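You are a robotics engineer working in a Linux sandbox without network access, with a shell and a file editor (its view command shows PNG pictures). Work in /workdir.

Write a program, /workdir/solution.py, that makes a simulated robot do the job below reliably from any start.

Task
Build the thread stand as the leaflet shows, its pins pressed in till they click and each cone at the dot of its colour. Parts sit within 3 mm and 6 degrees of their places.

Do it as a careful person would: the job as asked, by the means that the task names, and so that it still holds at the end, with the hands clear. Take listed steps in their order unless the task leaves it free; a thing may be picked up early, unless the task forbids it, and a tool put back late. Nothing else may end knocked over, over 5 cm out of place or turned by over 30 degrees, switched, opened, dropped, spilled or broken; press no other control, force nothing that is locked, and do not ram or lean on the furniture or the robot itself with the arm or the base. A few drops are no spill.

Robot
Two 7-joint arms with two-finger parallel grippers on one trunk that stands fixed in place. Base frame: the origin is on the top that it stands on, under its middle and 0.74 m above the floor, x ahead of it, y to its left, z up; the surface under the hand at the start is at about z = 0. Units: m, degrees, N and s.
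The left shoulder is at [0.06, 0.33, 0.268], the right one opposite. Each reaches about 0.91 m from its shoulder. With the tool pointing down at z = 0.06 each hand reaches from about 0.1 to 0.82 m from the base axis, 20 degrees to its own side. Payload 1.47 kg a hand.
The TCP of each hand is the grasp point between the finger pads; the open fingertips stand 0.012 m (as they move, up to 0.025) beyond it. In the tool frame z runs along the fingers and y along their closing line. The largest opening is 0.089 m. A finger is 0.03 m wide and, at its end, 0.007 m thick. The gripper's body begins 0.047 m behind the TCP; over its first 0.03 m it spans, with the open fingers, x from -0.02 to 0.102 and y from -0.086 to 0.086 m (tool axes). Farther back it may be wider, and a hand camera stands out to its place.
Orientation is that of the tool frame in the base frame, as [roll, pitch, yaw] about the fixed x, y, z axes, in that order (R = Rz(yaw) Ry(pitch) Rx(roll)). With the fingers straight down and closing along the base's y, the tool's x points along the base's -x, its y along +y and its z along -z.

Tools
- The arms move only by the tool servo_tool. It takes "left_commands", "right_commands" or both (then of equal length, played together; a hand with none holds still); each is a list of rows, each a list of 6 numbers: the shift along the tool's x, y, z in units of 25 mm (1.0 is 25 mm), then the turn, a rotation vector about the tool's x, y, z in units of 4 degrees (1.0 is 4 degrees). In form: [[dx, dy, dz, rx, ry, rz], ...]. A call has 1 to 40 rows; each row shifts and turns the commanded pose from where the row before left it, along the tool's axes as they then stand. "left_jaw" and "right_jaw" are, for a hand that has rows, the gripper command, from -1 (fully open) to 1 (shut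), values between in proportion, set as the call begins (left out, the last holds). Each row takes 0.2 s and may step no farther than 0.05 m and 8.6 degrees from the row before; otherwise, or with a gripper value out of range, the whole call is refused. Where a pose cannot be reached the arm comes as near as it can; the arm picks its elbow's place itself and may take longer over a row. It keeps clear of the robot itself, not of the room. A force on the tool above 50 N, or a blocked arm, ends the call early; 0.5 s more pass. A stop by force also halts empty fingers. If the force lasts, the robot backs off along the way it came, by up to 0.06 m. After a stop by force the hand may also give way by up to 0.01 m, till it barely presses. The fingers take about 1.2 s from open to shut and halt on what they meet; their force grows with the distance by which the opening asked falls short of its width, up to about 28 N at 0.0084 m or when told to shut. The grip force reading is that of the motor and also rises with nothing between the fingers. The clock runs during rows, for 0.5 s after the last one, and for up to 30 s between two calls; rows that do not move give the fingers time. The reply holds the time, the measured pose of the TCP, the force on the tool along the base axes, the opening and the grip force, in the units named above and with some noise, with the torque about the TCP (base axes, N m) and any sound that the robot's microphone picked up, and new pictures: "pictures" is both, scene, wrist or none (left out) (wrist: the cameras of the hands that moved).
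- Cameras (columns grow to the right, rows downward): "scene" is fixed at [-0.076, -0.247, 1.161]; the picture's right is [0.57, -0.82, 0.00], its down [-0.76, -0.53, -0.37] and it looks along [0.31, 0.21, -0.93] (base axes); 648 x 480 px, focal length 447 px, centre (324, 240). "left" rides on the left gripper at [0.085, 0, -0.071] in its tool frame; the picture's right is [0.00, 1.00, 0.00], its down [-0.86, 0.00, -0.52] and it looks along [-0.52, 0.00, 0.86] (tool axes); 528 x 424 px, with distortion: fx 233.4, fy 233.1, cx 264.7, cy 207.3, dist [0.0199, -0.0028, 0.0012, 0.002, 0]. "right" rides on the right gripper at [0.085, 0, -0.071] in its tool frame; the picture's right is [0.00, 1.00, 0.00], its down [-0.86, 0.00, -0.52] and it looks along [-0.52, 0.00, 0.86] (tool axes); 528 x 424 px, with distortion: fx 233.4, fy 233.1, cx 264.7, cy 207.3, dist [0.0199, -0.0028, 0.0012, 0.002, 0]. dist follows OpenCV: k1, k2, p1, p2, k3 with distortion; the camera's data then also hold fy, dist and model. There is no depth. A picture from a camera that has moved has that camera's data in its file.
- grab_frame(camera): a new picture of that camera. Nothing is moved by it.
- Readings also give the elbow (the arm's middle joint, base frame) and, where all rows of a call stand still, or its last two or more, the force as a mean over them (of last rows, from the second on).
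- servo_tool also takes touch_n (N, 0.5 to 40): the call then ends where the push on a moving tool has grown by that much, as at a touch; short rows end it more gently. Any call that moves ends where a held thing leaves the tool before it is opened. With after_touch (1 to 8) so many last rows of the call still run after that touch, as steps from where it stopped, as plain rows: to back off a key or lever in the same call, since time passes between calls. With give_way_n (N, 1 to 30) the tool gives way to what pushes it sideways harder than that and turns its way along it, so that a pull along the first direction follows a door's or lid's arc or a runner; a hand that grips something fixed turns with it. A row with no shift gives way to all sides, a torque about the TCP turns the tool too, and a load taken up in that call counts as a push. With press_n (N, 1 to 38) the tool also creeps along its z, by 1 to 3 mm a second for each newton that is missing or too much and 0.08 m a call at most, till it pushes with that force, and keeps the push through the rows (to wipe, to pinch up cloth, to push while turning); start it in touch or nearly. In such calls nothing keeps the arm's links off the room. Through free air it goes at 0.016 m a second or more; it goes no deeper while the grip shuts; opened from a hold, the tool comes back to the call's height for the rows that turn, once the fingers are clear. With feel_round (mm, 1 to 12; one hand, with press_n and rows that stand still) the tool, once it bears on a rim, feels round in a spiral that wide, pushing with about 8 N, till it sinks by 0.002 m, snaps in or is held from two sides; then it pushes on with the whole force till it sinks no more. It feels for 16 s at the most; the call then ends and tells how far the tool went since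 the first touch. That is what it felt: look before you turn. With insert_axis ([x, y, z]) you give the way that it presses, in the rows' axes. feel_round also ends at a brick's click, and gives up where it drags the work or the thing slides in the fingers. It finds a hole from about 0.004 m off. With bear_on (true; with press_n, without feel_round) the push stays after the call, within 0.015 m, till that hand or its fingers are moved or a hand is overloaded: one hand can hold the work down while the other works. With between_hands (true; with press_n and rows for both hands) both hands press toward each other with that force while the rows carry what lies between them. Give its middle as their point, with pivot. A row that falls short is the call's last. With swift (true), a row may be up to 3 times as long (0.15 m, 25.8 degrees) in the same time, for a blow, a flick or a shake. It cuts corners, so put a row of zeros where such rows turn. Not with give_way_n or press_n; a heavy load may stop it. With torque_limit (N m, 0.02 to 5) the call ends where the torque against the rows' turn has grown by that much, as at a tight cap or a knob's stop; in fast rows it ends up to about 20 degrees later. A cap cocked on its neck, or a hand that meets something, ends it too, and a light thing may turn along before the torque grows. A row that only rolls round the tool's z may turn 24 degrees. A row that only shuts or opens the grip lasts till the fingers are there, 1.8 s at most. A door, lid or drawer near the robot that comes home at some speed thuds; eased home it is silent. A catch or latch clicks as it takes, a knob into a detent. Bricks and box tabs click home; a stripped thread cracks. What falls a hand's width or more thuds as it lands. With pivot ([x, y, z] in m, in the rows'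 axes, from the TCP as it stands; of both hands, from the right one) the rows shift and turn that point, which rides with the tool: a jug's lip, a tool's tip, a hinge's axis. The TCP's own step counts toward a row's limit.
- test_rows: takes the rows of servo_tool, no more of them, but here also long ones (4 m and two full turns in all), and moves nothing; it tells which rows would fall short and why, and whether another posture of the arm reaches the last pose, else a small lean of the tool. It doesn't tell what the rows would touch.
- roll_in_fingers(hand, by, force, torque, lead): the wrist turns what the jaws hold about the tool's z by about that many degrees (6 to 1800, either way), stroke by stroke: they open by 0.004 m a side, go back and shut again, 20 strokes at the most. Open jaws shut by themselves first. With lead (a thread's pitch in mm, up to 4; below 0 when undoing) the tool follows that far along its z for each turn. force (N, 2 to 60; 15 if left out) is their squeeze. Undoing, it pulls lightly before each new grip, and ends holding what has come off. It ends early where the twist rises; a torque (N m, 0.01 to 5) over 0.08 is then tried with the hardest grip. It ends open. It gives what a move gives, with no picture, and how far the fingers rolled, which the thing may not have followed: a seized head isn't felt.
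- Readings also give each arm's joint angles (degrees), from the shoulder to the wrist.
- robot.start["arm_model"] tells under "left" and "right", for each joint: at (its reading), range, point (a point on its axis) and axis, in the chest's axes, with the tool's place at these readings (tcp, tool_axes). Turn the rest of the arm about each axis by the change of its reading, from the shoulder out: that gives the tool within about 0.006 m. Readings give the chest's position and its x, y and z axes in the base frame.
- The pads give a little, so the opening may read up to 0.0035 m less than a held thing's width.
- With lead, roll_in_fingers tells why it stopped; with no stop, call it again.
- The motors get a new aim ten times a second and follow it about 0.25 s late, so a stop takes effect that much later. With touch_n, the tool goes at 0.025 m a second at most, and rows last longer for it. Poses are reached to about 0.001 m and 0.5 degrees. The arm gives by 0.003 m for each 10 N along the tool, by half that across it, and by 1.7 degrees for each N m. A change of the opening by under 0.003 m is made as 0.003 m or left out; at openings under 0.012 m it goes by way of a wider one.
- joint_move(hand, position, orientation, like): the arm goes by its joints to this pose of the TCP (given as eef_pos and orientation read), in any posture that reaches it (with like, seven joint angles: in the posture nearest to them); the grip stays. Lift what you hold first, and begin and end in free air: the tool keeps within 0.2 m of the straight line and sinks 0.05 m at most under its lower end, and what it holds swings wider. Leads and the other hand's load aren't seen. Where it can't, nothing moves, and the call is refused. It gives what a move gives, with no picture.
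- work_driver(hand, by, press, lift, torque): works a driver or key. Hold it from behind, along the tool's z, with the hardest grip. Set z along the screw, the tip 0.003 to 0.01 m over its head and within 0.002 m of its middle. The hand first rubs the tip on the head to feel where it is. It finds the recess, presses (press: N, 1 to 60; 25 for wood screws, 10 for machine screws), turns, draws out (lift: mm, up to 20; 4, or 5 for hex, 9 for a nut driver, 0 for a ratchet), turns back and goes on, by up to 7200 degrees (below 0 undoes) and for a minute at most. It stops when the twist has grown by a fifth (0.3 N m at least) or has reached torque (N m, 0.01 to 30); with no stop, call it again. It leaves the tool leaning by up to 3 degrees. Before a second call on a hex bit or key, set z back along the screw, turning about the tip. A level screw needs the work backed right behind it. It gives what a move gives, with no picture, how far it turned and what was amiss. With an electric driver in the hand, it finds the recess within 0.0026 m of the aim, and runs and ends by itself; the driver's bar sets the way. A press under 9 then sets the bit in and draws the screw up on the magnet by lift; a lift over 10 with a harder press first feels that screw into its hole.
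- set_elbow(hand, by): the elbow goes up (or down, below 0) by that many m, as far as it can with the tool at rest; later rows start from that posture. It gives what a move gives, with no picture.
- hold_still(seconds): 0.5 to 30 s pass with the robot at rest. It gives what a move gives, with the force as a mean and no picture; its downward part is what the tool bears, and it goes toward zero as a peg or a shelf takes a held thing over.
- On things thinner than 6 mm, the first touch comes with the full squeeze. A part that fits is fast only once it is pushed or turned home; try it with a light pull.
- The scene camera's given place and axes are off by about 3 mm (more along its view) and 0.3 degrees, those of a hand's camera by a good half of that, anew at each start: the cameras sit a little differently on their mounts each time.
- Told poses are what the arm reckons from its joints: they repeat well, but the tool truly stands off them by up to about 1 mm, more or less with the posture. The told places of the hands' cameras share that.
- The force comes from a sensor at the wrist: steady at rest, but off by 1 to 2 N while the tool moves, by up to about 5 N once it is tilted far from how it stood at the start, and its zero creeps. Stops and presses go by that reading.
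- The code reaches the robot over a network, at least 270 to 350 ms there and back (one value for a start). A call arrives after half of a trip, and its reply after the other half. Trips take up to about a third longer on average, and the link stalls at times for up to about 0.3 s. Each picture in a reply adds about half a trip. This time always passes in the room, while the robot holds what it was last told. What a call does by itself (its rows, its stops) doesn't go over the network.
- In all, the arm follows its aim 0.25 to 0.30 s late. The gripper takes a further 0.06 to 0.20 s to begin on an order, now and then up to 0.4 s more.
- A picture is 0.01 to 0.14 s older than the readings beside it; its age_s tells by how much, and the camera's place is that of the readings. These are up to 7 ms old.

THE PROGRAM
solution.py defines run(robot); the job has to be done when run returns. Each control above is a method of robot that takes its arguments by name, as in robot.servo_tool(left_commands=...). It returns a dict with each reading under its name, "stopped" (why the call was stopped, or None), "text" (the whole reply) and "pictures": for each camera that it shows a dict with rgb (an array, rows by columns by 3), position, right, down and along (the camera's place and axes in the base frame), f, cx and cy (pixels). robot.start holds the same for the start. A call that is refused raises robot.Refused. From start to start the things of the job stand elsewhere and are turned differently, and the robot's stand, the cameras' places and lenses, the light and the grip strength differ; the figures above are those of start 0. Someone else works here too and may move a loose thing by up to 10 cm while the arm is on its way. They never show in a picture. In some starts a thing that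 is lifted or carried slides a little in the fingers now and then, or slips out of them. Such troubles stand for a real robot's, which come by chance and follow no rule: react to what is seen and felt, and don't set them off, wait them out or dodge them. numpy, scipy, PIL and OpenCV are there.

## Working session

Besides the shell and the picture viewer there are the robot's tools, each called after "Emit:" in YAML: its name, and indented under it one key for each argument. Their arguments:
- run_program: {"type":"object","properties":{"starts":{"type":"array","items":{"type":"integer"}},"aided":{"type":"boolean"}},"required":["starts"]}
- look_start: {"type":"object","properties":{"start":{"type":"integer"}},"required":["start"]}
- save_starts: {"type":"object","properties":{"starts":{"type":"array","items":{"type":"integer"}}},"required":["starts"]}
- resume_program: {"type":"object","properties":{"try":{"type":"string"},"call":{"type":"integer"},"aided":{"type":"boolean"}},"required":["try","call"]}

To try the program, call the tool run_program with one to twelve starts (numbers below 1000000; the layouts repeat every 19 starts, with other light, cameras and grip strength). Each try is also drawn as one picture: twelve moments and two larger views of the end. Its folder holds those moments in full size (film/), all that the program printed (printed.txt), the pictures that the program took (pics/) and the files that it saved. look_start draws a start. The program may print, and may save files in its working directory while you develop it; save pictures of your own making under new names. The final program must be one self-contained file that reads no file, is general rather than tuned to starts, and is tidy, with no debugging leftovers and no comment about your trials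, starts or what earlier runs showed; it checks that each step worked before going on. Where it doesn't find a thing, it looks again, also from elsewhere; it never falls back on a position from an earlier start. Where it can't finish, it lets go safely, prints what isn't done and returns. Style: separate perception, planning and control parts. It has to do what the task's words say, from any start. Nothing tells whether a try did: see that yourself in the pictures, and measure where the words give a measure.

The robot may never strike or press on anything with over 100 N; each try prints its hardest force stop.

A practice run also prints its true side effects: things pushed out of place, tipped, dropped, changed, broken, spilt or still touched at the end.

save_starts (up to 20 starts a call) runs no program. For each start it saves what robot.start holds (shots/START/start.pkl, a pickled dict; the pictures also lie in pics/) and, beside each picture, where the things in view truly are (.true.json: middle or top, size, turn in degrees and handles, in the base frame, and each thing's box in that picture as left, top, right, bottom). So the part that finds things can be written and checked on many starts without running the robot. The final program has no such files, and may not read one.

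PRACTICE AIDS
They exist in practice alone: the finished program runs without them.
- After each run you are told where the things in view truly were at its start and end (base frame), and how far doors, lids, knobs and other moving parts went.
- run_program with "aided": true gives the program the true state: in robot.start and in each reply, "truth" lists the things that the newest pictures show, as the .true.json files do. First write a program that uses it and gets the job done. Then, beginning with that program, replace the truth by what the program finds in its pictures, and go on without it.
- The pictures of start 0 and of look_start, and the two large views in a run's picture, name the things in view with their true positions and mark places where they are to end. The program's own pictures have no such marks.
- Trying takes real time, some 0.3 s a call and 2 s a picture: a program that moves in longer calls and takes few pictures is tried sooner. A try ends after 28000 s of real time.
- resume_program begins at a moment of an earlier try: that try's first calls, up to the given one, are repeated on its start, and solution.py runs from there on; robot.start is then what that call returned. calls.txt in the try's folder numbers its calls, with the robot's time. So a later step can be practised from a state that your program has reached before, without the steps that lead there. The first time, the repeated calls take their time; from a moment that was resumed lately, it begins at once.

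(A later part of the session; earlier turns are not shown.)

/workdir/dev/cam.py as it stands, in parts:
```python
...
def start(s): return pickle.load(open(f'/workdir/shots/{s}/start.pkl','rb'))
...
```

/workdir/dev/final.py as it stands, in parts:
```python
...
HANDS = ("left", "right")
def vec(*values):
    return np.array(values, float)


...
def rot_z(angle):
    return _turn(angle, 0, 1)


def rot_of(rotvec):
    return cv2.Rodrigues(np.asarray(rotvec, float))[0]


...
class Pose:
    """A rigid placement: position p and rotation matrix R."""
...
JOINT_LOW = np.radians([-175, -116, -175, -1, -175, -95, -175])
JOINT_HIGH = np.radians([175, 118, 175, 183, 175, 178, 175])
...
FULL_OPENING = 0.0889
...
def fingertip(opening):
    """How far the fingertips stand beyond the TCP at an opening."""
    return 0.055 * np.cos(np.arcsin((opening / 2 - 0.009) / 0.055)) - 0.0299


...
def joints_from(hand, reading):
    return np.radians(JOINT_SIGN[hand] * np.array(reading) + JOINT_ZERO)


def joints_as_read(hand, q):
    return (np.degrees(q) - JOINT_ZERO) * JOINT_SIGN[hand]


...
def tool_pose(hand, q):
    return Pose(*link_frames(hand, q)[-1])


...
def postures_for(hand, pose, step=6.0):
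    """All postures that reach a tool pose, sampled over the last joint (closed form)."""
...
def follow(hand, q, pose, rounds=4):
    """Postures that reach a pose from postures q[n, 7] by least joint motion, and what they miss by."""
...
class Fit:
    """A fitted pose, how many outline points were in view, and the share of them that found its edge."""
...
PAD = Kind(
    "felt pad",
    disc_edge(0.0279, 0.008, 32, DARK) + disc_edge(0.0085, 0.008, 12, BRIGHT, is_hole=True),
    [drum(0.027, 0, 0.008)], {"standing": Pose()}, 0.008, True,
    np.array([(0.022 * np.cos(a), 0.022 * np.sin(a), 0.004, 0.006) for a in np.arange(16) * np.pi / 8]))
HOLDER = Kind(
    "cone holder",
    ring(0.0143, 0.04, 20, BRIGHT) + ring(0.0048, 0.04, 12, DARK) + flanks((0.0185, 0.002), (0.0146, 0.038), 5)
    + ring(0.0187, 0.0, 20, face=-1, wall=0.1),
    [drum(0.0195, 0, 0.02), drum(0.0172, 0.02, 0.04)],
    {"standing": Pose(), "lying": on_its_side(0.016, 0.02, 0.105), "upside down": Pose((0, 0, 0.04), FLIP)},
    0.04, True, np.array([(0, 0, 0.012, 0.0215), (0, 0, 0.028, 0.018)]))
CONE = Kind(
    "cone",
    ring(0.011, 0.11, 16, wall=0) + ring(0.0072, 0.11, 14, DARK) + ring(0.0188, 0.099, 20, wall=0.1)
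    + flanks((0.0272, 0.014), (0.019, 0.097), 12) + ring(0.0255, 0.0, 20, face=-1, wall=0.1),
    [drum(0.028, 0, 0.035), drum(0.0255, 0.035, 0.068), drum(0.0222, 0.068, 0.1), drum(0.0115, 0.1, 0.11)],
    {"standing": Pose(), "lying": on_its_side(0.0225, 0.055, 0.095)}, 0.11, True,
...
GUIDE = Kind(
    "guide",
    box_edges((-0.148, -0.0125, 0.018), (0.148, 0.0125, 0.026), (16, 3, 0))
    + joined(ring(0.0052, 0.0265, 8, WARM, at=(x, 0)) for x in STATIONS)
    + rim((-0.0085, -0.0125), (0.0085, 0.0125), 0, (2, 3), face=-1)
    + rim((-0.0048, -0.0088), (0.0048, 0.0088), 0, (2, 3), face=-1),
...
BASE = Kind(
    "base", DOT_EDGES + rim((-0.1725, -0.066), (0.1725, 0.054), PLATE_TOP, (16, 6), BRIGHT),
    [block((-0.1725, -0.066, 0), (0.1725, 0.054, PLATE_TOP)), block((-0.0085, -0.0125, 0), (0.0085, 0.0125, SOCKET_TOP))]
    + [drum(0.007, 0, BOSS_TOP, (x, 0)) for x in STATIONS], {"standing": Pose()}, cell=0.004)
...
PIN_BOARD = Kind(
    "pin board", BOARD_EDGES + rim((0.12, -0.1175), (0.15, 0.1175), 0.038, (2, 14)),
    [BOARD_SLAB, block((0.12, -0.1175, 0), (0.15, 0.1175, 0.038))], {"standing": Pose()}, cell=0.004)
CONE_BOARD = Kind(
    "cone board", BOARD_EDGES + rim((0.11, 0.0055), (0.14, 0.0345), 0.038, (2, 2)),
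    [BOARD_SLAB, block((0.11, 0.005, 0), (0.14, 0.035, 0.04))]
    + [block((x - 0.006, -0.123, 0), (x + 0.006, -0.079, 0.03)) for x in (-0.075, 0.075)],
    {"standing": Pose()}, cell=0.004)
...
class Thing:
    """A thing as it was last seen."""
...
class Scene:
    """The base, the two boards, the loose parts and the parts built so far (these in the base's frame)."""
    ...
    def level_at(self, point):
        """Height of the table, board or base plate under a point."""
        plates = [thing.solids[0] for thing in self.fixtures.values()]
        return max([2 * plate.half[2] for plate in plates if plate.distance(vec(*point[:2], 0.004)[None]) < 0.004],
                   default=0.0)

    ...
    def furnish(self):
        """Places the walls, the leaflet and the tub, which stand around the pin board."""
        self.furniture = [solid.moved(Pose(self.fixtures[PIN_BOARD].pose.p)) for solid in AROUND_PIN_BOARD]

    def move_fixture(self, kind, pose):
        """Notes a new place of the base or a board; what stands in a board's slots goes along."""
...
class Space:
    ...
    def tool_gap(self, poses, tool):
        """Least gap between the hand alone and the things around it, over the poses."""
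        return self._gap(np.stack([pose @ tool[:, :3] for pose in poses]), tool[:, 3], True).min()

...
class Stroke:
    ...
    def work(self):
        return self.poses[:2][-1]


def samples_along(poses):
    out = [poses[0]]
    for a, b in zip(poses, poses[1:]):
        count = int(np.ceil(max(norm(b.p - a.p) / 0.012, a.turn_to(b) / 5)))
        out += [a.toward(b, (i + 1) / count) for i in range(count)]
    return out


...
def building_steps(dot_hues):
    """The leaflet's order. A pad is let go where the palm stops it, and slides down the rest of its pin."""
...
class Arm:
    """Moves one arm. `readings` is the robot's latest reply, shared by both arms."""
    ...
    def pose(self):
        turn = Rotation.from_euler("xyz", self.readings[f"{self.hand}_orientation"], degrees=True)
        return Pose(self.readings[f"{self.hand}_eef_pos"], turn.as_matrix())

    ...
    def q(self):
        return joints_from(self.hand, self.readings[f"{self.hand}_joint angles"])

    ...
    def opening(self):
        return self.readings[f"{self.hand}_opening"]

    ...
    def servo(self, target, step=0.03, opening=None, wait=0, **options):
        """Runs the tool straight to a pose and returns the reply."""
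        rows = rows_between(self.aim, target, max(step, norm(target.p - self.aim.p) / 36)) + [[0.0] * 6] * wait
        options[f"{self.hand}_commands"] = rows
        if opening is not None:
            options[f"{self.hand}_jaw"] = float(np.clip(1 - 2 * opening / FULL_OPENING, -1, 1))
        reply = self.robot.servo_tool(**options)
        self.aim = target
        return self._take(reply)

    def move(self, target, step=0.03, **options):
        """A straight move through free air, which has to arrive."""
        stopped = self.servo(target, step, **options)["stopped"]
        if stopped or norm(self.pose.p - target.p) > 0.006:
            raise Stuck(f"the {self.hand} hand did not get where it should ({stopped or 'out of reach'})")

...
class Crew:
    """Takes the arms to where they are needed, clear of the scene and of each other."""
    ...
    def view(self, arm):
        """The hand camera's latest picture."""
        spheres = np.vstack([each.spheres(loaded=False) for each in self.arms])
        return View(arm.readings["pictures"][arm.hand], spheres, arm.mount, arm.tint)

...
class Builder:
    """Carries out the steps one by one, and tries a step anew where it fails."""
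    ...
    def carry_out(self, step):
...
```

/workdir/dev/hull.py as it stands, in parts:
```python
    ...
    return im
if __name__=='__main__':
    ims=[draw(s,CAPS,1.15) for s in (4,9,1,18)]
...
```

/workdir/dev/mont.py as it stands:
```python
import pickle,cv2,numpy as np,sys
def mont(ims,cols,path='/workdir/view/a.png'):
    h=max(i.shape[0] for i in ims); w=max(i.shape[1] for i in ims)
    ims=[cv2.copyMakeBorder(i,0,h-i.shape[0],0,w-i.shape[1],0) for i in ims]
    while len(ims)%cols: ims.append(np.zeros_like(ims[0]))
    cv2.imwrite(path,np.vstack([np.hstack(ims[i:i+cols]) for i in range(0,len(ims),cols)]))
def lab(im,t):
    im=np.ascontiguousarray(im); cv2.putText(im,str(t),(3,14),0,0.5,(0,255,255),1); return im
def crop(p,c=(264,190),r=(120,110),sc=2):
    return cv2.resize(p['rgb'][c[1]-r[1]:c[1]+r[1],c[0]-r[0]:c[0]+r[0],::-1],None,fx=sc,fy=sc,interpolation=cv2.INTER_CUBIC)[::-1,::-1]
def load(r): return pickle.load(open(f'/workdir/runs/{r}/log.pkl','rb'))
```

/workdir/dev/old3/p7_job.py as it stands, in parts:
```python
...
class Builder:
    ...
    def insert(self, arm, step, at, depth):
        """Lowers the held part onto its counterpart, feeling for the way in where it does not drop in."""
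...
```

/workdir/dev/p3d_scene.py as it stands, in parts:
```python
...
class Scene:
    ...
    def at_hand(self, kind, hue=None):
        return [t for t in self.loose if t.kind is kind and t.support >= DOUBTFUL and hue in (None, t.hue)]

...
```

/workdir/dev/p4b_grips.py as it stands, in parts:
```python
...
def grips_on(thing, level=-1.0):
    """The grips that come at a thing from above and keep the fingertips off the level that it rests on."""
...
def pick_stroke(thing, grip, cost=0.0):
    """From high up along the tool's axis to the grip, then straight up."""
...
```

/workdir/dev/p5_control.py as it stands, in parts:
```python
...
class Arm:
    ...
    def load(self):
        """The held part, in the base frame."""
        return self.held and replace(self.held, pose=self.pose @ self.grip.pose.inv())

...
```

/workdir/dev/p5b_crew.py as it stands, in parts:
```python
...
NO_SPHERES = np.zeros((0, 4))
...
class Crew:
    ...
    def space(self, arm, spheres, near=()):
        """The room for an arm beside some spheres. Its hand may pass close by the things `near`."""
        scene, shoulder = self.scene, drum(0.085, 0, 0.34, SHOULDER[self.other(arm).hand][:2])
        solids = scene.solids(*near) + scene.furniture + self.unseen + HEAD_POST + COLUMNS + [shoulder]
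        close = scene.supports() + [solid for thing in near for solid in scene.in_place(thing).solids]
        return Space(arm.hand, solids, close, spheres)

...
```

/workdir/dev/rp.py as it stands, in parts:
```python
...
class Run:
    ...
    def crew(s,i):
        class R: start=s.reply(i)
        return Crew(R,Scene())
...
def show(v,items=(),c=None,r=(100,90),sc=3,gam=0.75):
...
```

```bash
cd /workdir/dev; cat p7_job.py; cat mk.sh final.py dbg.py trace.py rp.py
```

```text
# =====================================================================================
# The job: taking parts and changing the grip on them
# =====================================================================================

TOUCH = 5  # N


class Handler:
    """Gets a part into a hand, in a grip with which it can be built in."""

    def __init__(self, crew, survey):
        self.crew, self.survey, self.scene = crew, survey, crew.scene

    def fetch(self, step):
        """Returns the arm that holds a part for the step."""
        for _ in range(6):
            arm = next((arm for arm in self.crew.arms if arm.held), None)
            if arm is None:
                self.pick_up(step)
            elif arm.grip.is_final:
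                return arm
            elif not self.hand_over(arm):
                self.put_down(arm)
        raise Stuck(f"no grip on the {step.kind.name} serves")

    def pick_up(self, step):
        scene, crew = self.scene, self.crew
        station = scene.base @ step.pose().p
        self.survey.look_for_lost()
        self.survey.hunt(step.kind, station, lambda: scene.at_hand(step.kind, step.hue))
        things = scene.at_hand(step.kind, step.hue)
        if not things:
            raise Stuck(f"no {step.kind.name} is to be seen")
        for thing in sorted(things, key=lambda thing: norm(thing.middle - station) + (thing.rest == "lying")):
            plans = []
            for final in (True, False):
                strokes = [pick_stroke(thing, grip, grip_cost(thing, grip))
                           for grip in grips_on(thing, scene.level_at(thing.middle)) if grip.is_final == final]
                for arm in crew.nearest_first(thing.middle):
                    plans += [(stroke, arm) for stroke in [crew.plan(arm, strokes, [thing])] if stroke]
                    if any(stroke.cost < 4 for stroke, _ in plans):
                        break
                if any(stroke.cost < 8 for stroke, _ in plans):
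                    break
            if plans:
                stroke, arm = min(plans, key=lambda plan: plan[0].cost)
                crew.begin(arm, stroke, [thing])
                return self.take(arm, thing, stroke.grip)
        raise Stuck(f"neither hand can get at a {step.kind.name}")

    def sight(self, views, thing):
        """Fits a loose part to close views; raises if it, or anything else in view, is not where it was."""
        for gone in self.scene.check(views[-1], thing):
            self.survey.note_gone(gone)
        shift = 0.001 if thing.rest == "in its slot" else 0.004
        seen = refit(views, thing, shift, screens=self.scene.solids(thing))
        if seen.support >= DOUBTFUL:
            thing.pose = seen.pose
        elif seen.seen >= 0.2 * len(thing.kind.outline):
            self.survey.note_gone(thing)
        if self.survey.lost:
            raise Stuck(f"a {self.survey.lost[0][0].name} is not where it was")

    def take(self, arm, thing, grip):
        """From the beginning of a picking stroke: closes in on the part by sight, grips it, and lifts it."""
        crew = self.crew
        views = [crew.look(arm, opening=grip.opening)]
        self.sight(views, thing)
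        at = thing.pose @ grip.pose
        views.append(crew.look(arm, at.shifted(-0.055 * at.axis), step=0.02))
        self.sight(views, thing)
        _, at, lifted = pick_stroke(thing, grip).poses
        try:
            if arm.feel_to(at, TOUCH, wait=1, pictures="wrist") > 0.003:
                raise Stuck(f"the fingers met something on their way to the {thing.kind.name}")
            seen = refit([crew.view(arm)], thing, 0.002, screens=self.scene.solids(thing))
            if seen.support < 0.25 and seen.seen >= 12 or norm(seen.middle - thing.middle) > 0.005:
                raise Stuck(f"the {thing.kind.name} is not between the fingers")
            self.close_on(arm, thing, grip)
        except Stuck:
            arm.servo(arm.aim, opening=grip.opening, wait=1)
            arm.feel_to(arm.aim.shifted(-0.06 * arm.aim.axis), 20)
            raise
        self.scene.loose.remove(thing)
        arm.move(lifted, step=0.02)

    def close_on(self, arm, thing, grip):
        if not arm.close(thing.kind, grip.hold.width):
            raise Stuck(f"the fingers did not close on the {thing.kind.name}")
        off = (thing.pose @ grip.pose).inv() @ arm.pose.p
        arm.held, arm.grip = thing, replace(grip, pose=grip.pose @ Pose(off * vec(1, 0, 1)))

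    def hand_over(self, giver):
        """Passes the held part to the other hand; False if there is no way to do so."""
        crew, taker = self.crew, self.crew.other(giver)
        plans = []
        for give, take in itertools.islice(meeting_strokes(giver.hand, giver.held.kind, giver.grip), 54):
            give = crew.plan(giver, [replace(give, tool=giver.hull())], least=0.02)
            if give:
                load = replace(giver.held, pose=give.work @ giver.grip.pose.inv())
                beside = arm_spheres(giver.hand, give.postures[1], hand_spheres(giver.opening))
                take = crew.plan(taker, [take], [load], beside)
                plans += [(give, take)] if take else []
            if len(plans) > 5:
                break
        if not plans:
            return False
        give, take = min(plans, key=lambda plan: plan[0].cost + plan[1].cost)
        crew.begin(giver, give)
        crew.begin(taker, take)
        self.take_from(giver, taker, take.grip)
        giver.release()
        giver.move(giver.aim.shifted(-0.08 * giver.aim.axis), step=0.015)
        return True

    def take_from(self, giver, taker, grip):
        crew = self.crew
        views = [crew.look(giver), crew.look(taker, opening=grip.opening)]
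        thing = refit_held(views, giver.load, giver.grip_frame)
        thing = thing if thing.support >= DOUBTFUL else giver.load
        at = thing.pose @ grip.pose
        try:
            taker.move(at.shifted(-0.09 * at.axis))
            if taker.feel_to(at, TOUCH) > 0.003:
                raise Stuck(f"the fingers met something on their way to the {thing.kind.name}")
            self.close_on(taker, thing, grip)
        except Stuck:
            taker.servo(taker.aim, opening=grip.opening, wait=1)
            taker.move(at.shifted(-0.11 * at.axis), step=0.015)
            raise

    def put_down(self, arm):
        """Lays the held part in an open place."""
        crew, kind = self.crew, arm.held.kind
        spots = self.scene.open_spots(kind, SHOULDER[arm.hand] * vec(0, 0.7, 0) + 0.34 * EX)
        stroke = crew.plan(arm, resting_strokes(spots, kind, arm.grip), least=0.001)
        if stroke is None:
            raise Stuck(f"there is no place to put the {kind.name} down")
        crew.begin(arm, stroke)
        arm.move(stroke.work.raised(0.025), step=0.015)
        arm.feel_to(stroke.work.raised(-0.005), 3, 0.003)
        thing = arm.load
        thing.rest = max(kind.rests, key=lambda name: rest_match(kind, name, thing.pose))
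        arm.release()
        self.scene.loose.append(thing)
        for pose in retreat_from(arm.aim):
            arm.move(pose, step=0.015)


# =====================================================================================
# The job: building
# =====================================================================================

ATTEMPTS = 10
HOVER = 0.018  # between a held part and its host while the two are sighted
PIN_PUSHES = (14, 26, 38)  # N, one after the other until the pin clicks
PECKS = [vec(0, 0, 0)] + [rot_z(k * 2.4) @ EX * 0.0011 * np.sqrt(k + 1) for k in range(1, 9)]


class Builder:
    """Carries out the steps one by one, and tries a step anew where it fails."""

    def __init__(self, robot):
        self.scene = Scene()
        self.crew = Crew(robot, self.scene)
        self.survey = Survey(self.crew)
        self.handler = Handler(self.crew, self.survey)

    def carry_out(self, step):
        self.crew.tried = []
        for _ in range(ATTEMPTS):
            try:
                self.build_in(self.handler.fetch(step), step)
                print(f"{step}: done")
                return
            except Stuck as trouble:
                print(f"{step}: {trouble}")
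                self.recover(trouble)
        raise Stuck(f"{ATTEMPTS} attempts at the {step} have failed")

    def recover(self, trouble):
        for _ in range(3):
            try:
                if isinstance(trouble, Slipped):
                    self.note_slip(trouble.arm)
                return self.crew.rise()
            except Stuck as further:
                trouble = further

    def note_slip(self, arm):
        """A part that slips right over its slot may be back in it; any other has to be looked for."""
        thing, point = arm.held, arm.load.middle
        arm.release()
        if thing.rest == "in its slot" and norm((point - thing.middle)[:2]) < 0.01:
            self.scene.loose.append(thing)
        else:
            self.survey.lost.append((thing.kind, point))

    def sight_base(self, views, screens):
        """The base's pose as close views show it; raises if it has to be found anew."""
        seen = self.scene.sight_base(views, screens)
        if seen.seen < 30:
            return self.scene.base
        if seen.support < DOUBTFUL:
            self.survey.lost.append((BASE, self.scene.base.p))
            raise Stuck("the base is not where it was")
        self.scene.move_fixture(BASE, seen.pose)
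        return seen.pose

    def build_in(self, arm, step):
        crew, scene = self.crew, self.scene
        self.survey.look_for_lost()
        near = scene.at_station(step.x)
        stroke = crew.plan(arm, building_strokes(scene.base, step, arm.grip), near)
        if stroke is None:
            self.handler.put_down(arm)
            raise Stuck(f"the {arm.hand} hand cannot get to the place")
        seat = scene.base.inv() @ stroke.work @ arm.grip.pose.inv()
        crew.begin(arm, stroke, near)
        base = self.sight_base([crew.look(arm)], arm.load.solids)
        arm.move((base @ seat @ arm.grip.pose).raised(step.depth + HOVER), step=0.015, touch_n=TOUCH)
        watcher = crew.post_watcher(arm, base @ vec(step.x, 0, step.mouth), stroke, scene.solids(*near))
        at, offset = self.align(arm, watcher, step, seat)
        if step.kind is PIN:
            self.press_in(arm, step, at)
        else:
            self.slip_on(arm, step, at, offset)
        thing = replace(arm.held, pose=seat.raised(-step.drop), rest="standing")
        arm.release()
        views = [crew.look(arm, pose, step=0.015) for pose in retreat_from(arm.aim)]
        self.verify(thing, views, watcher)

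    def align(self, arm, watcher, step, seat):
        """Sights the held part and its host from two sides and brings the one over the other.

        Returns the tool's pose with the part at its seat, and how far the host's top stands aside of that."""
        crew, scene = self.crew, self.scene
        host = next((thing for thing in scene.at_station(step.x) if thing.kind is step.host), None)
        for _ in range(3):
            views = [crew.look(arm)]
            base = self.sight_base(views, arm.load.solids)
            if watcher:
                view = crew.look(watcher)
                views += [view] if scene.anchor(view, base, arm.load.solids) else []
            offset = vec(0, 0, 0)
            if len(views) > 1:
                arm.correct_grip(refit_held(views, arm.load, arm.grip_frame, scene.solids(host)))
                if host:
                    offset = scene.sight_top(views, host, base, arm.load.solids)
            if not arm.grip.is_final:
                raise Stuck("it has slid too far in the fingers")
            at = base @ seat @ arm.grip.pose
            hover, before = at.raised(step.depth + HOVER).shifted(offset), arm.pose
            if norm(hover.p - before.p) < 0.003 and hover.turn_to(before) < 2:
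                break
            arm.move(hover, step=0.01)
        return at, offset

    def slip_on(self, arm, step, at, offset):
        """Lowers the held part onto its host, trying places close by where it does not drop in."""
        for peck in PECKS:
            mouth = at.raised(step.depth).shifted(offset + peck)
            arm.move(mouth.raised(0.004))
            if arm.feel_to(mouth.raised(-0.007), TOUCH, 0.002) < 0.002:
                break
            arm.move(arm.aim.raised(0.006))
        else:
            raise Stuck("it does not go in")
        seated = at.shifted(peck / 2)
        if arm.feel_to(seated.raised(-0.002), TOUCH) > 0.005 and arm.feel_to(seated.raised(-0.002), 12) > 0.006:
            raise Stuck("it does not go all the way down")

    def press_in(self, arm, step, at):
        """Feels the pin into its hole and pushes until it clicks, if need be with the palm."""
        arm.heard_click = False
        arm.move(at.raised(step.depth + 0.004))
        left = arm.feel_to(at.raised(-0.002), TOUCH, 0.003) - 0.002
        if not arm.heard_click and not 0 < left < step.depth + 0.003:
            raise Stuck("the pin has missed its hole")
        if left > step.depth - 0.0055 and not arm.feel_round(4, 10):
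            raise Stuck("the pin does not go in")
        lowest = at.raised(0.061 - at.p[2] if arm.grip.lean < 10 else -0.012)
        for force in PIN_PUSHES:
            if not arm.heard_click and norm((arm.pose.p - at.p)[:2]) < 0.005:
                arm.feel_to(arm.aim.raised(lowest.p[2] - arm.aim.p[2]), force, 0.003)
        if not arm.heard_click:
            raise Stuck("the pin does not click")

    def verify(self, thing, views, watcher):
        scene = self.scene
        screens = thing.placed(scene.base).solids
        base = scene.sight_base(views, screens)
        base = base.pose if base.support >= DOUBTFUL else scene.base
        if watcher:
            view = self.crew.look(watcher)
            views += [view] if scene.anchor(view, base, screens) else []
        seen = scene.sight_built(views, thing, base)
        scene.built.append(thing)


def run(robot):
    builder = Builder(robot)
    steps = None
    try:
        builder.survey.take_stock()
        steps = building_steps(builder.scene.dot_hues)
        while steps:
            builder.carry_out(steps[0])
            steps.pop(0)
        print("The thread stand is built.")
    except Stuck as trouble:
        print(f"Giving up: {trouble}. Not done: {', '.join(map(str, steps)) if steps else 'all steps'}.")
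cd /workdir/dev
cat p0_head.py p1_geom.py p2_arm.py p3a_view.py p3b_parts.py p3c_find.py p3d_scene.py p4_plan.py p4b_grips.py p5_control.py p5b_crew.py p6_survey.py p7_job.py > final.py
if [ "$1" = final ]; then cp final.py ../solution.py; else cat final.py dbg.py $1 > ../solution.py; fi
python3 -m pyflakes final.py 2>/dev/null; python3 -c "import final"
"""Builds the thread stand: pins, felt pads, cone holders, cones, mast and guide.

Perception fits edge models of the parts to the hand cameras' pictures. Planning picks grips,
postures and paths that keep clear of the scene. Control runs them by feel, and checks each step.
< truncated lines 321-2487 >
...: building
# =====================================================================================

ATTEMPTS = 10
HOVER = 0.018  # between a held part and its host while the two are sighted
PIN_PUSHES = (14, 26, 38)  # N, one after the other until the pin clicks
PECKS = [vec(0, 0, 0)] + [rot_z(k * 2.4) @ EX * 0.0011 * np.sqrt(k + 1) for k in range(1, 9)]


class Builder:
    """Carries out the steps one by one, and tries a step anew where it fails."""

    def __init__(self, robot):
        self.scene = Scene()
        self.crew = Crew(robot, self.scene)
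        self.survey = Survey(self.crew)
        self.handler = Handler(self.crew, self.survey)

    def carry_out(self, step):
        self.crew.tried = []
        for _ in range(ATTEMPTS):
            try:
                self.build_in(self.handler.fetch(step), step)
                print(f"{step}: done")
                return
            except Stuck as trouble:
                print(f"{step}: {trouble}")
                self.recover(trouble)
        raise Stuck(f"{ATTEMPTS} attempts at the {step} have failed")

    def recover(self, trouble):
        for _ in range(3):
            try:
                if isinstance(trouble, Slipped):
                    self.note_slip(trouble.arm)
                return self.crew.rise()
            except Stuck as further:
                trouble = further

    def note_slip(self, arm):
        """A part that slips right over its slot may be back in it; any other has to be looked for."""
        thing, point = arm.held, arm.load.middle
        arm.release()
        if thing.rest == "in its slot" and norm((point - thing.middle)[:2]) < 0.01:
            self.scene.loose.append(thing)
        else:
            self.survey.lost.append((thing.kind, point))

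    def sight_base(self, views, screens):
        """The base's pose as close views show it; raises if it has to be found anew."""
        seen = self.scene.sight_base(views, screens)
        if seen.seen < 30:
            return self.scene.base
        if seen.support < DOUBTFUL:
            self.survey.lost.append((BASE, self.scene.base.p))
            raise Stuck("the base is not where it was")
        self.scene.move_fixture(BASE, seen.pose)
        return seen.pose

    def build_in(self, arm, step):
        crew, scene = self.crew, self.scene
        self.survey.look_for_lost()
        near = scene.at_station(step.x)
        stroke = crew.plan(arm, building_strokes(scene.base, step, arm.grip), near)
        if stroke is None:
            self.handler.put_down(arm)
            raise Stuck(f"the {arm.hand} hand cannot get to the place")
        seat = scene.base.inv() @ stroke.work @ arm.grip.pose.inv()
        crew.begin(arm, stroke, near)
        base = self.sight_base([crew.look(arm)], arm.load.solids)
        arm.move((base @ seat @ arm.grip.pose).raised(step.depth + HOVER), step=0.015, touch_n=TOUCH)
        watcher = crew.post_watcher(arm, base @ vec(step.x, 0, step.mouth), stroke, scene.solids(*near))
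        at, offset = self.align(arm, watcher, step, seat)
        if step.kind is PIN:
            self.press_in(arm, step, at)
        else:
            self.slip_on(arm, step, at, offset)
        thing = replace(arm.held, pose=seat.raised(-step.drop), rest="standing")
        arm.release()
        views = [crew.look(arm, pose, step=0.015) for pose in retreat_from(arm.aim)]
        self.verify(thing, views, watcher)

    def align(self, arm, watcher, step, seat):
        """Sights the held part and its host from two sides and brings the one over the other.

        Returns the tool's pose with the part at its seat, and how far the host's top stands aside of that."""
        crew, scene = self.crew, self.scene
        host = next((thing for thing in scene.at_station(step.x) if thing.kind is step.host), None)
        for _ in range(3):
            views = [crew.look(arm)]
            base = self.sight_base(views, arm.load.solids)
            if watcher:
                view = crew.look(watcher)
                views += [view] if scene.anchor(view, base, arm.load.solids) else []
            offset = vec(0, 0, 0)
            if len(views) > 1:
                arm.correct_grip(refit_held(views, arm.load, arm.grip_frame, scene.solids(host)))
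                if host:
                    offset = scene.sight_top(views, host, base, arm.load.solids)
            if not arm.grip.is_final:
                raise Stuck("it has slid too far in the fingers")
            at = base @ seat @ arm.grip.pose
            hover, before = at.raised(step.depth + HOVER).shifted(offset), arm.pose
            if norm(hover.p - before.p) < 0.003 and hover.turn_to(before) < 2:
                break
            arm.move(hover, step=0.01)
        return at, offset

    def slip_on(self, arm, step, at, offset):
        """Lowers the held part onto its host, trying places close by where it does not drop in."""
        for peck in PECKS:
            mouth = at.raised(step.depth).shifted(offset + peck)
            arm.move(mouth.raised(0.004))
            if arm.feel_to(mouth.raised(-0.007), TOUCH, 0.002) < 0.002:
                break
            arm.move(arm.aim.raised(0.006))
        else:
            raise Stuck("it does not go in")
        seated = at.shifted(peck / 2)
        if arm.feel_to(seated.raised(-0.002), TOUCH) > 0.005 and arm.feel_to(seated.raised(-0.002), 12) > 0.006:
            raise Stuck("it does not go all the way down")

    def press_in(self, arm, step, at):
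        """Feels the pin into its hole and pushes until it clicks, if need be with the palm."""
        arm.heard_click = False
        arm.move(at.raised(step.depth + 0.004))
        left = arm.feel_to(at.raised(-0.002), TOUCH, 0.003) - 0.002
        if not arm.heard_click and not 0 < left < step.depth + 0.003:
            raise Stuck("the pin has missed its hole")
        if left > step.depth - 0.0055 and not arm.feel_round(4, 10):
            raise Stuck("the pin does not go in")
        lowest = at.raised(0.061 - at.p[2] if arm.grip.lean < 10 else -0.012)
        for force in PIN_PUSHES:
            if not arm.heard_click and norm((arm.pose.p - at.p)[:2]) < 0.005:
                arm.feel_to(arm.aim.raised(lowest.p[2] - arm.aim.p[2]), force, 0.003)
        if not arm.heard_click:
            raise Stuck("the pin does not click")

    def verify(self, thing, views, watcher):
        scene = self.scene
        screens = thing.placed(scene.base).solids
        base = scene.sight_base(views, screens)
        base = base.pose if base.support >= DOUBTFUL else scene.base
        if watcher:
            view = self.crew.look(watcher)
            views += [view] if scene.anchor(view, base, screens) else []
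        seen = scene.sight_built(views, thing, base)
        scene.built.append(thing)


def run(robot):
    builder = Builder(robot)
    steps = None
    try:
        builder.survey.take_stock()
        steps = building_steps(builder.scene.dot_hues)
        while steps:
            builder.carry_out(steps[0])
            steps.pop(0)
        print("The thread stand is built.")
    except Stuck as trouble:
        print(f"Giving up: {trouble}. Not done: {', '.join(map(str, steps)) if steps else 'all steps'}.")

# ---------------- dev wrapper ----------------
import pickle as _pk, time as _tm, traceback as _tb
_run=run
class _Rec:
    def __init__(s,r): s._r=r; s.Refused=r.Refused; s.start=r.start; s.log=[('start',{},s._strip(r.start))]; s.t=0
    def _strip(s,r):
        r=dict(r); r['pictures']={k:{a:b for a,b in v.items() if a!='rgb'} for k,v in (r.get('pictures') or {}).items()}; return r
    def __getattr__(s,n):
        def f(**k):
            try: r=getattr(s._r,n)(**k)
            except s.Refused as e:
                s.log.append((n,k,str(e))); print('   REFUSED',n,e); raise
            s.log.append((n,k,s._strip(r))); return r
        return f
def run(robot):
    import io,contextlib
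    r=_Rec(robot); t=_tm.process_time(); out=io.StringIO()
    with contextlib.redirect_stdout(out):
        try: _run(r)
        except Exception: print(_tb.format_exc())
    _pk.dump(r.log,open('log.pkl','wb')); open('trace.txt','w').write(out.getvalue())
    L=[l for l in out.getvalue().splitlines() if not l.startswith('   ') and not l.endswith(': done')]
    print('\n'.join(l[:110] for l in L[-4:]),'cpu',round(_tm.process_time()-t))
np.set_printoptions(suppress=True,linewidth=160,precision=1)
def _wrap(owner,name,show):
    f=getattr(owner,name) if not isinstance(owner,dict) else owner[name]
    def g(*a,**k):
        r=f(*a,**k)
        try:
            m=show(r,*a,**k)
            if m: print('   .',_now(),name,m)
        except Exception as e: print('   . show',name,repr(e))
        return r
    if isinstance(owner,dict): owner[name]=g
    else: setattr(owner,name,g)
_R=[None]
_init=_Rec.__init__
def _i(s,r): _init(s,r); _R[0]=s
_Rec.__init__=_i
def _now(): return f'#{len(_R[0].log)-1}'
def _true(name,p,r=0.04):
    T=[e[2] for e in _R[0].log if isinstance(e[2],dict)][-1].get('truth') or []; T=T.get('things',T) if isinstance(T,dict) else T
    T=[t for t in T if t['name'].endswith(name) and norm(p-t['centre'])<r]
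    return min(T,key=lambda t:norm(p-t['centre'])) if T else None
def _tt(t):
    T=_true(t.kind.name,t.middle); return f" TRUE{(T['centre']-t.middle)*1e3} t{T['tilt']}" if T else ''
def _t(t): return f'{t.kind.name}/{t.rest[:2]} {t.middle*1e3} s{t.support:.2f}/{t.seen}'
_wrap(globals(),'fit_mount',lambda r,v,*a: f'{len(v)} views {r[0].p*1e3} {rotvec_of(r[0].R)*1e3} s{r[1].support:.2f} base {r[1].pose.p*1e3}')
_wrap(Scene,'spot',lambda r,s,v,kind,*a: '; '.join(_t(t) for t in s.loose if t.kind is kind))
_wrap(Scene,'spot_fixture',lambda r,s,v,kind,*a: f'{kind.name} {r and s.fixtures[kind].pose.p*1e3}')
_wrap(Scene,'sight_base',lambda r,s,*a: f'{(s.base.inv()@r.pose.p)*1e3} s{r.support:.2f}/{r.seen}')
_wrap(Scene,'sight_top',lambda r,s,*a: f'{r*1e3}')
_wrap(Scene,'sight_built',lambda r,s,v,t,b: f'{t.kind.name} {len(v)}v d{(r.middle-t.middle)*1e3} tilt {angle_between(r.pose.axis,EZ):.1f} s{r.support:.2f}/{r.seen}'+_tt(t.placed(b)))
_wrap(Arm,'feel_to',lambda r,a,t,f,*x,**k: f'{f}N left {r*1e3:.1f} z {a.pose.p[2]:.4f} F{a.readings[a.hand+"_force"]} w{a.opening}'+' click'*a.heard_click)
_wrap(Arm,'feel_round',lambda r,a,*x: ' | '.join(l[:70] for l in a.readings['text'].splitlines() if 'since' in l or l.startswith(('stopped','heard'))))
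_wrap(Handler,'close_on',lambda r,b,a,t,g: f'{a.hand} w{a.opening} g{a.readings[a.hand+"_grip_force"]} lean {g.lean:.0f} hold {g.hold.point}')
_wrap(Handler,'hand_over',lambda r,b,a: f'{a.hand} {r}')
_wrap(Handler,'put_down',lambda r,b,a: _t(b.scene.loose[-1]))
_wrap(Crew,'post_watcher',lambda r,c,a,p,*x: f'{(r.pose@CAMERA_AT-p)*1e3 if r else None}')
_wrap(Crew,'begin',lambda r,c,a,s,*x: f'{a.hand} cost {s.cost:.1f} q{np.degrees(a.q).round()}')
def _held(r,v,t,fr,*a):
    d=fr.inv()@r.pose@t.pose.inv()@fr
    return f'{t.kind.name} d{d.p*1e3} r{np.degrees(rotvec_of(d.R))} foot{(r.pose.p-t.pose.p)*1e3} s{r.support:.2f}/{r.seen}'+_tt(r)
_wrap(globals(),'refit_held',_held)
_refit=refit
def refit(views,thing,*a,**k):
    import sys
    r=_refit(views,thing,*a,**k); n=sys._getframe(1).f_code.co_name
    if n in ('sight','take','adjust_board','inspect'): print('   .',_now(),n,_t(r),'d',(r.middle-thing.middle)*1e3)
    return r
"""offline helpers: from rp import *"""
import sys,pickle,time,json,glob,os,re; sys.path.insert(0,'/workdir/dev')
import final
from final import *
from mont import mont,lab
np.set_printoptions(suppress=True,linewidth=170,precision=2)
class Run:
    class Refused(Exception): pass
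    def __init__(s,name):
        s.dir=glob.glob(f'/workdir/runs/{name}*')[0] if not os.path.isdir(f'/workdir/runs/{name}') else f'/workdir/runs/{name}'
        s.log=pickle.load(open(s.dir+'/log.pkl','rb')); s.i=0; s.stop=10**9
        files=sorted(glob.glob(s.dir+'/pics/*.png'),key=lambda f:int(os.path.basename(f).split('_')[0])); s.files={}
        for cam in ('left','right','scene'):
            F=[f for f in files if f.endswith(cam+'.png')]
            N=[i for i,(n,k,r) in enumerate(s.log) if isinstance(r,dict) and cam in r['pictures']]
            s.files.update({(i,cam):f for i,f in zip(N,F)})
        s.start=s.reply(0); s.text=open(s.dir+('/trace.txt' if os.path.exists(s.dir+'/trace.txt') else '/printed.txt')).read()
        s.mounts={}
        for n,p,r in re.findall(r'#(\d+) fit_mount \d views \[([^\]]*)\] \[([^\]]*)\]',s.text):
            s.mounts[list(s.log[int(n)][2]['pictures'])[0]]=Pose(np.array(p.split(),float)/1e3,rot_of(np.array(r.split(),float)/1e3))
    def reply(s,i):
        r=dict(s.log[i][2]); r['pictures']={c:dict(p,rgb=cv2.imread(s.files[i,c])[...,::-1]) for c,p in r['pictures'].items()}; return r
    def shots(s,a=0,b=10**9): return [i for (i,c) in sorted(s.files) if a<=i<=b and c!='scene']
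    def crew(s,i):
        class R: start=s.reply(i)
        return Crew(R,Scene())
    def view(s,i,cam=None):
        c=s.crew(i); P=c.arms[0].readings['pictures']; cam=cam or list(P)[0]
        a=c.arms[cam=="right"]; a.mount=s.mounts.get(cam); return c.view(a,P[cam])
    def truth(s,i):
        T=s.log[i][2].get('truth') or []
        return T.get('things',T) if isinstance(T,dict) else T
    def _next(s,n,k):
        s.i+=1
        if s.i>s.stop or s.i>=len(s.log): raise StopIteration
        assert s.log[s.i][0]==n,(s.i,n,s.log[s.i][0])
        if isinstance(s.log[s.i][2],str): raise s.Refused(s.log[s.i][2])
        return s.reply(s.i)
    def servo_tool(s,**k): return s._next('servo_tool',k)
    def joint_move(s,**k): return s._next('joint_move',k)
    def builder(s,stop):
        """replay up to call `stop`; returns the Builder"""
        s.i=0; s.stop=stop; B=[]; init=Builder.__init__
        def i2(b,r): init(b,r); B.append(b)
        Builder.__init__=i2
        import io,contextlib
        try:
            with contextlib.redirect_stdout(io.StringIO()): run(s)
        except StopIteration: pass
        except RuntimeError: pass
        Builder.__init__=init
        return B[0]
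def show(v,items=(),c=None,r=(100,90),sc=3,gam=0.75):
    c=v.project(items[0][1].p if c is None else c) if (items or c is not None) else vec(264,212)
    c=np.clip(c,r,np.array([v.width,v.height])-r).astype(int); o=c-r
    im=cv2.resize(v.rgb[o[1]:o[1]+2*r[1],o[0]:o[0]+2*r[0],::-1],None,fx=sc,fy=sc,interpolation=cv2.INTER_CUBIC)
    im=np.ascontiguousarray((255*(np.clip(im,0,255)/255)**gam).astype(np.uint8))
    for ol,pose,col in items:
        P,_,_,vis=ol.seen_from(pose.inv()@v.pose.p); W=pose@P; vis=vis&v.shows(W)
        for uv in v.project(W[vis]): cv2.circle(im,tuple((((uv-o+0.5)*sc-0.5)*8).round().astype(int).tolist()),8,col,-1,cv2.LINE_AA,3)
    return im
def full(R,i,sc=1): 
    p=list(R.reply(i)['pictures'].values())[0]['rgb'][...,::-1]
    return lab(cv2.resize(p,None,fx=sc,fy=sc,interpolation=cv2.INTER_AREA),i)
```

```bash
cd /workdir/dev; cat lay.py | head -30; cat py; cat ed.py; python3 - <<'E'
import json,glob
t=json.load(open(glob.glob('/workdir/shots/5/**/*scene*.true.json',recursive=True)[0]))
t=t.get('things',t) if isinstance(t,dict) else t
for x in t: print({k:v for k,v in x.items() if k not in('box','handles')})
E
nproc
```

```text
import json,pickle,sys
for s in range(19):
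    T={}
    for c in('scene','left','right'):
        for x in json.load(open(f'shots/{s}/pics/000_{c}.true.json'))['things']:
            T[(x['name'],tuple(x['centre']))]=x
    print('---',s)
    by={}
    for (n,c),x in sorted(T.items()):
        by.setdefault(n,[]).append(f"{c[0]:.3f},{c[1]:.3f},{c[2]:.3f}"+(f" y{x['yaw']:.0f}" if n in('thread guide','thread stand base','guide mast') or x['tilt']>3 else '')+(f" T{x['tilt']}" if x['tilt'] else ''))
    print('  '+' | '.join(n.replace(' overlocking cone','').replace('thread ','')+': '+'; '.join(v) for n,v in by.items()))
#!/bin/sh
# usage: dev/py <<'E' ... E   (runs with rp imported)
(echo "import sys; sys.path.insert(0,'/workdir/dev')"; echo "from rp import *"; cat) > /tmp/_s.py; cd /workdir; python3 /tmp/_s.py "$@"
def sub(f,*pairs):
    f='/workdir/dev/'+f; s=open(f).read()
    for a,b in zip(pairs[::2],pairs[1::2]):
        assert a in s,(f,a); s=s.replace(a,b)
    open(f,'w').write(s)
def cut(f,a,b,new):
    f='/workdir/dev/'+f; s=open(f).read(); i=s.index(a); j=s.index(b,i+1) if b else len(s)
    open(f,'w').write(s[:i]+new+s[j:])
{'name': 'thread stand base', 'centre': [0.273, -0.044, 0.024], 'size': [0.345, 0.12, 0.047], 'yaw': 15.0, 'tilt': 0, 'foot_top_z': [0.0, 0.047]}
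{'name': 'felt pad', 'centre': [0.245, 0.32, 0.013], 'size': [0.054, 0.054, 0.008], 'yaw': -90.0, 'tilt': 0, 'foot_top_z': [0.009, 0.017]}
{'name': 'cone holder', 'centre': [0.42, 0.365, 0.029], 'size': [0.037, 0.039, 0.04], 'yaw': -90.0, 'tilt': 0, 'foot_top_z': [0.009, 0.049]}
{'name': 'blue overlocking cone', 'centre': [0.266, -0.428, 0.064], 'size': [0.053, 0.056, 0.11], 'yaw': 119.0, 'tilt': 0, 'foot_top_z': [0.009, 0.119]}
{'name': 'felt pad', 'centre': [0.245, 0.21, 0.013], 'size': [0.054, 0.054, 0.008], 'yaw': -90.0, 'tilt': 0, 'foot_top_z': [0.009, 0.017]}
{'name': 'cone holder', 'centre': [0.451, 0.505, 0.02], 'size': [0.037, 0.039, 0.04], 'yaw': 170.0, 'tilt': 0, 'foot_top_z': [0.0, 0.04]}
{'name': 'green overlocking cone', 'centre': [0.356, -0.443, 0.064], 'size': [0.053, 0.056, 0.11], 'yaw': -107.0, 'tilt': 0, 'foot_top_z': [0.009, 0.119]}
{'name': 'felt pad', 'centre': [0.333, 0.32, 0.013], 'size': [0.054, 0.054, 0.008], 'yaw': -90.0, 'tilt': 0, 'foot_top_z': [0.009, 0.017]}
{'name': 'cone holder', 'centre': [0.42, 0.231, 0.029], 'size': [0.037, 0.039, 0.04], 'yaw': -90.0, 'tilt': 0, 'foot_top_z': [0.009, 0.049]}
{'name': 'red overlocking cone', 'centre': [0.228, -0.186, 0.022], 'size': [0.053, 0.056, 0.11], 'yaw': 0.0, 'tilt': 95, 'foot_top_z': [-0.018, 0.062]}
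{'name': 'felt pad', 'centre': [0.333, 0.21, 0.013], 'size': [0.054, 0.054, 0.008], 'yaw': -90.0, 'tilt': 0, 'foot_top_z': [0.009, 0.017]}
{'name': 'cone holder', 'centre': [0.42, 0.164, 0.029], 'size': [0.037, 0.039, 0.04], 'yaw': -90.0, 'tilt': 0, 'foot_top_z': [0.009, 0.049]}
{'name': 'yellow overlocking cone', 'centre': [0.386, -0.301, 0.064], 'size': [0.053, 0.056, 0.11], 'yaw': -9.0, 'tilt': 0, 'foot_top_z': [0.009, 0.119]}
{'name': 'guide mast', 'centre': [0.49, -0.385, 0.109], 'size': [0.008, 0.016, 0.2], 'yaw': -90.0, 'tilt': 0, 'foot_top_z': [0.009, 0.209]}
{'name': 'thread guide', 'centre': [0.365, -0.506, 0.023], 'size': [0.296, 0.025, 0.026], 'yaw': 0.0, 'tilt': 0, 'foot_top_z': [0.01, 0.036]}
{'name': 'spool pin', 'centre': [0.5, 0.365, 0.057], 'size': [0.009, 0.009, 0.097], 'yaw': -90.0, 'tilt': 0, 'foot_top_z': [0.009, 0.106]}
2
```

```bash
cd /workdir/dev; python3 - <<'E'
from ed import *
sub('rp.py',"""a=c.arms[cam=="right"]; a.mount=s.mounts.get(cam); return c.view(a,P[cam])""","""a=c.arms[cam=="right"]; a.mount=s.mounts.get(cam); return c.view(a)""")
E
cat > fake.py <<'E'
"""kinematic stand-in with oracle perception, to exercise planning offline"""
import sys,json,pickle,time,glob; sys.path.insert(0,'/workdir/dev')
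import final
from final import *
np.set_printoptions(suppress=True,linewidth=170,precision=2)
class Fake:
    class Refused(Exception): pass
    def __init__(s,start):
        s.start=dict(start); s.q={h:joints_from(h,start[h+'_joint angles']) for h in HANDS}; s.w={h:0.0888 for h in HANDS}; s.f={h:0 for h in HANDS}
        s.aim={h:tool_pose(h,s.q[h]) for h in HANDS}; s.calls=0; s.moves=0; s.start.update(s.reply())
    def reply(s):
        r={'text':'','stopped':None,'pictures':{}}; s.calls+=1
        for h in HANDS:
            p=tool_pose(h,s.q[h]); r[h+'_eef_pos']=p.p; r[h+'_orientation']=Rotation.from_matrix(p.R).as_euler('xyz',degrees=True)
            r[h+'_joint angles']=joints_as_read(h,s.q[h]); r[h+'_opening']=s.w[h]; r[h+'_grip_force']=s.f[h]
        return r
    def joint_move(s,hand,position,like,orientation):
        s.q[hand]=joints_from(hand,like); s.aim[hand]=tool_pose(hand,s.q[hand]); s.moves+=1; return s.reply()
    def servo_tool(s,**k):
        for h in HANDS:
            for row in k.get(h+'_commands',()):
                s.aim[h]=s.aim[h]@Pose(np.array(row[:3])*.025,rot_of(np.radians(np.array(row[3:])*4)))
                s.q[h]=np.clip(follow(h,s.q[h][None],s.aim[h])[0][0],JOINT_LOW,JOINT_HIGH)
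            if h+'_jaw' in k: s.w[h]=(1-k[h+'_jaw'])/2*FULL_OPENING; s.f[h]=0
        return s.reply()
def _close(a,kind,w): a.robot.w[a.hand]=w; a.robot.f[a.hand]=20; a.readings.update(a.robot.reply()); return True
Arm.close=_close
def _press(b,arm,step,at): arm.move(at)
Builder.press_in=_press
class V:
    def __init__(s,p): s.pose=p
Crew.view=lambda c,a: V(a.pose)
final.refit=lambda v,t,*a,**k: replace(t,support=.9,seen=100)
final.refit_widely=lambda v,t,*a,**k: replace(t,support=.9,seen=100)
final.fit_outline=lambda v,o,p,*a,**k: Fit(p,100,.9)
Scene.check=lambda *a: []
Scene.spot=lambda *a: None
KN={'felt pad':PAD,'cone holder':HOLDER,'overlocking cone':CONE,'thread guide':GUIDE}
HUE={'blue':220,'green':120,'red':0,'yellow':55}
def world(n):
    T={}
    for c in('scene','left','right'):
        for x in json.load(open(f'/workdir/shots/{n}/pics/000_{c}.true.json'))['things']: T[(x['name'],tuple(x['centre']))]=x
    T=list(T.values()); b=Builder(Fake(pickle.load(open(f'/workdir/shots/{n}/start.pkl','rb')))); sc=b.scene
    g=lambda name:[x for x in T if x['name'].endswith(name)]
    x=g('stand base')[0]; sc.move_fixture(BASE,Pose(vec(*x['centre'][:2],0),rot_z(np.radians(x['yaw'])))@Pose((0,.006,0)))
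    m=vec(*g('guide mast')[0]['centre'][:2],0)-vec(.125,.02,0)
    sc.move_fixture(CONE_BOARD,Pose(m)); sc.move_fixture(PIN_BOARD,Pose(m+vec(0,.67,0))); sc.furnish(); sc.dot_hues=list(HUE.values())
    for name,kind in KN.items():
        for x in g(name):
            rest='standing' if x['tilt']<30 else 'lying' if x['tilt']<130 else 'upside down'
            z=x['foot_top_z'][0] if rest!='lying' else sc.level_at(vec(*x['centre']))
            sc.loose.append(Thing(kind,Pose(vec(*x['centre'][:2],z),rot_z(np.radians(x['yaw'])))@kind.rests[rest],rest,.9,100,HUE.get(x['name'].split()[0])))
    return b
def build(b,steps=None,quiet=True):
    import io,contextlib
    out=io.StringIO(); t=time.process_time(); ok=True
    with contextlib.redirect_stdout(out):
        for st in steps or building_steps(b.scene.dot_hues):
            try: b.carry_out(st)
            except Stuck as e: print('GIVE UP',e); ok=False; break
    L=[l for l in out.getvalue().splitlines() if not l.endswith(': done')]
    return ok,L,time.process_time()-t
def spy(owner,name,show):
    f=getattr(owner,name)
    def g(*a,**k):
        r=f(*a,**k); m=show(r,*a)
        if m: print(name,m)
        return r
    setattr(owner,name,g)
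spy(Crew,'post_watcher',lambda r,c,a,*x: not r and f'NONE {a.held.kind.name}')
spy(Handler,'hand_over',lambda r,*a: str(r))
spy(Handler,'put_down',lambda r,h,a: h.scene.loose[-1].kind.name+' '+h.scene.loose[-1].rest)
if __name__=='__main__':
    for n in sys.argv[1:]:
        b=world(int(n)); ok,L,t=build(b); r=b.crew.arms[0].robot
        print(n,ok,f'cpu {t:.0f} calls {r.calls} jm {r.moves}',' | '.join(L)[:400],flush=True)
E
sh mk.sh trace.py; time python3 fake.py 5
```

```text
5 False cpu 7 calls 72 jm 14 felt pad 1: neither hand can get at a felt pad | felt pad 1: neither hand can get at a felt pad | felt pad 1: neither hand can get at a felt pad | felt pad 1: neither hand can get at a felt pad | felt pad 1: neither hand can get at a felt pad | felt pad 1: neither hand can get at a felt pad | felt pad 1: neither hand can get at a felt pad | felt pad 1: neither hand can get at a felt pad | felt pad
real	0m7.849s
user	0m7.863s
sys	0m0.099s
```

```bash
cd /workdir/dev; python3 - <<'E'
from fake import *
b=world(5); sc=b.scene; crew=b.crew
t=sc.at_hand(PAD)[0]; print(t.middle, sc.level_at(t.middle))
G=list(grips_on(t,sc.level_at(t.middle))); print(len(G), sorted({round(g.lean) for g in G}))
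arm=crew.arms[0]; sp=crew.space(arm,NO_SPHERES,[t])
for g in G[:6]:
    s=pick_stroke(t,g); print(round(g.lean), s.work.p, fingertip(g.opening), fingertip(.054), sp.tool_gap(samples_along(s.poses),s.tool), len(postures_for('left',s.work)))
E
grep -n "def _tool_on" -A14 old3/p4b_grips.py old3/p4*.py | head -5; grep -n "def grips" -A30 old3/p4b_grips.py | head -60
```

```text
[0.24 0.32 0.01] 0.009
0 []
old3/p4b_grips.py:98:def _tool_on(hold, axes, up, height):
old3/p4b_grips.py-99-    """Puts the hold in the middle of the pads, or as much nearer to their lowest corner as the level asks."""
old3/p4b_grips.py-100-    tip, (slant, _, down) = fingertip(hold.width), up @ axes
old3/p4b_grips.py-101-    for aside in (0.0, 0.008):
old3/p4b_grips.py-102-        beyond = max(0.012, tip + (0.002 + (0.015 - aside) * abs(slant) - height) / -down)
76:def grips_on(thing, level=-1.0):
77-    """The grips that come at a thing from above and keep the fingertips off the level that it rests on."""
78-    up = thing.pose.R[2]
79-    for hold in HOLDS[thing.kind]:
80-        if hold.across is not None:
81-            closings = [hold.across, -hold.across]
82-        elif abs(up[2]) > 0.7:
83-            closings = list(rot_z(np.radians(np.arange(0, 360, 20))) @ thing.pose.R[0] * vec(1, 1, 0))
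84-        else:
85-            closings = [np.cross(up, EZ), np.cross(EZ, up)]
86-        for closing in map(unit, closings):
87-            straight = -EZ if abs(closing[2]) < 0.5 else EY
88-            for angle in np.radians(np.arange(-180, 180, 15)):
89-                approach = rot_of(angle * closing) @ straight
90-                tilt = angle_between(approach, -up)
91-                if tilt <= STEEPEST and (level < 0 or abs(closing @ up) < 0.3):
92-                    pose = _tool_on(hold, np.column_stack([np.cross(closing, approach), closing, approach]),
93-                                    up, (thing.pose @ vec(*hold.point))[2] - level)
94-                    if pose:
95-                        yield Grip(hold, pose, angle_between(approach, -EZ), tilt)
96-
97-
98-def _tool_on(hold, axes, up, height):
99-    """Puts the hold in the middle of the pads, or as much nearer to their lowest corner as the level asks."""
100-    tip, (slant, _, down) = fingertip(hold.width), up @ axes
101-    for aside in (0.0, 0.008):
102-        beyond = max(0.012, tip + (0.002 + (0.015 - aside) * abs(slant) - height) / -down)
103-        if beyond < tip - 0.001:
104-            return Pose(hold.point - axes @ vec(-np.sign(slant) * aside, 0, beyond), axes)
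105-    return None
106-
```

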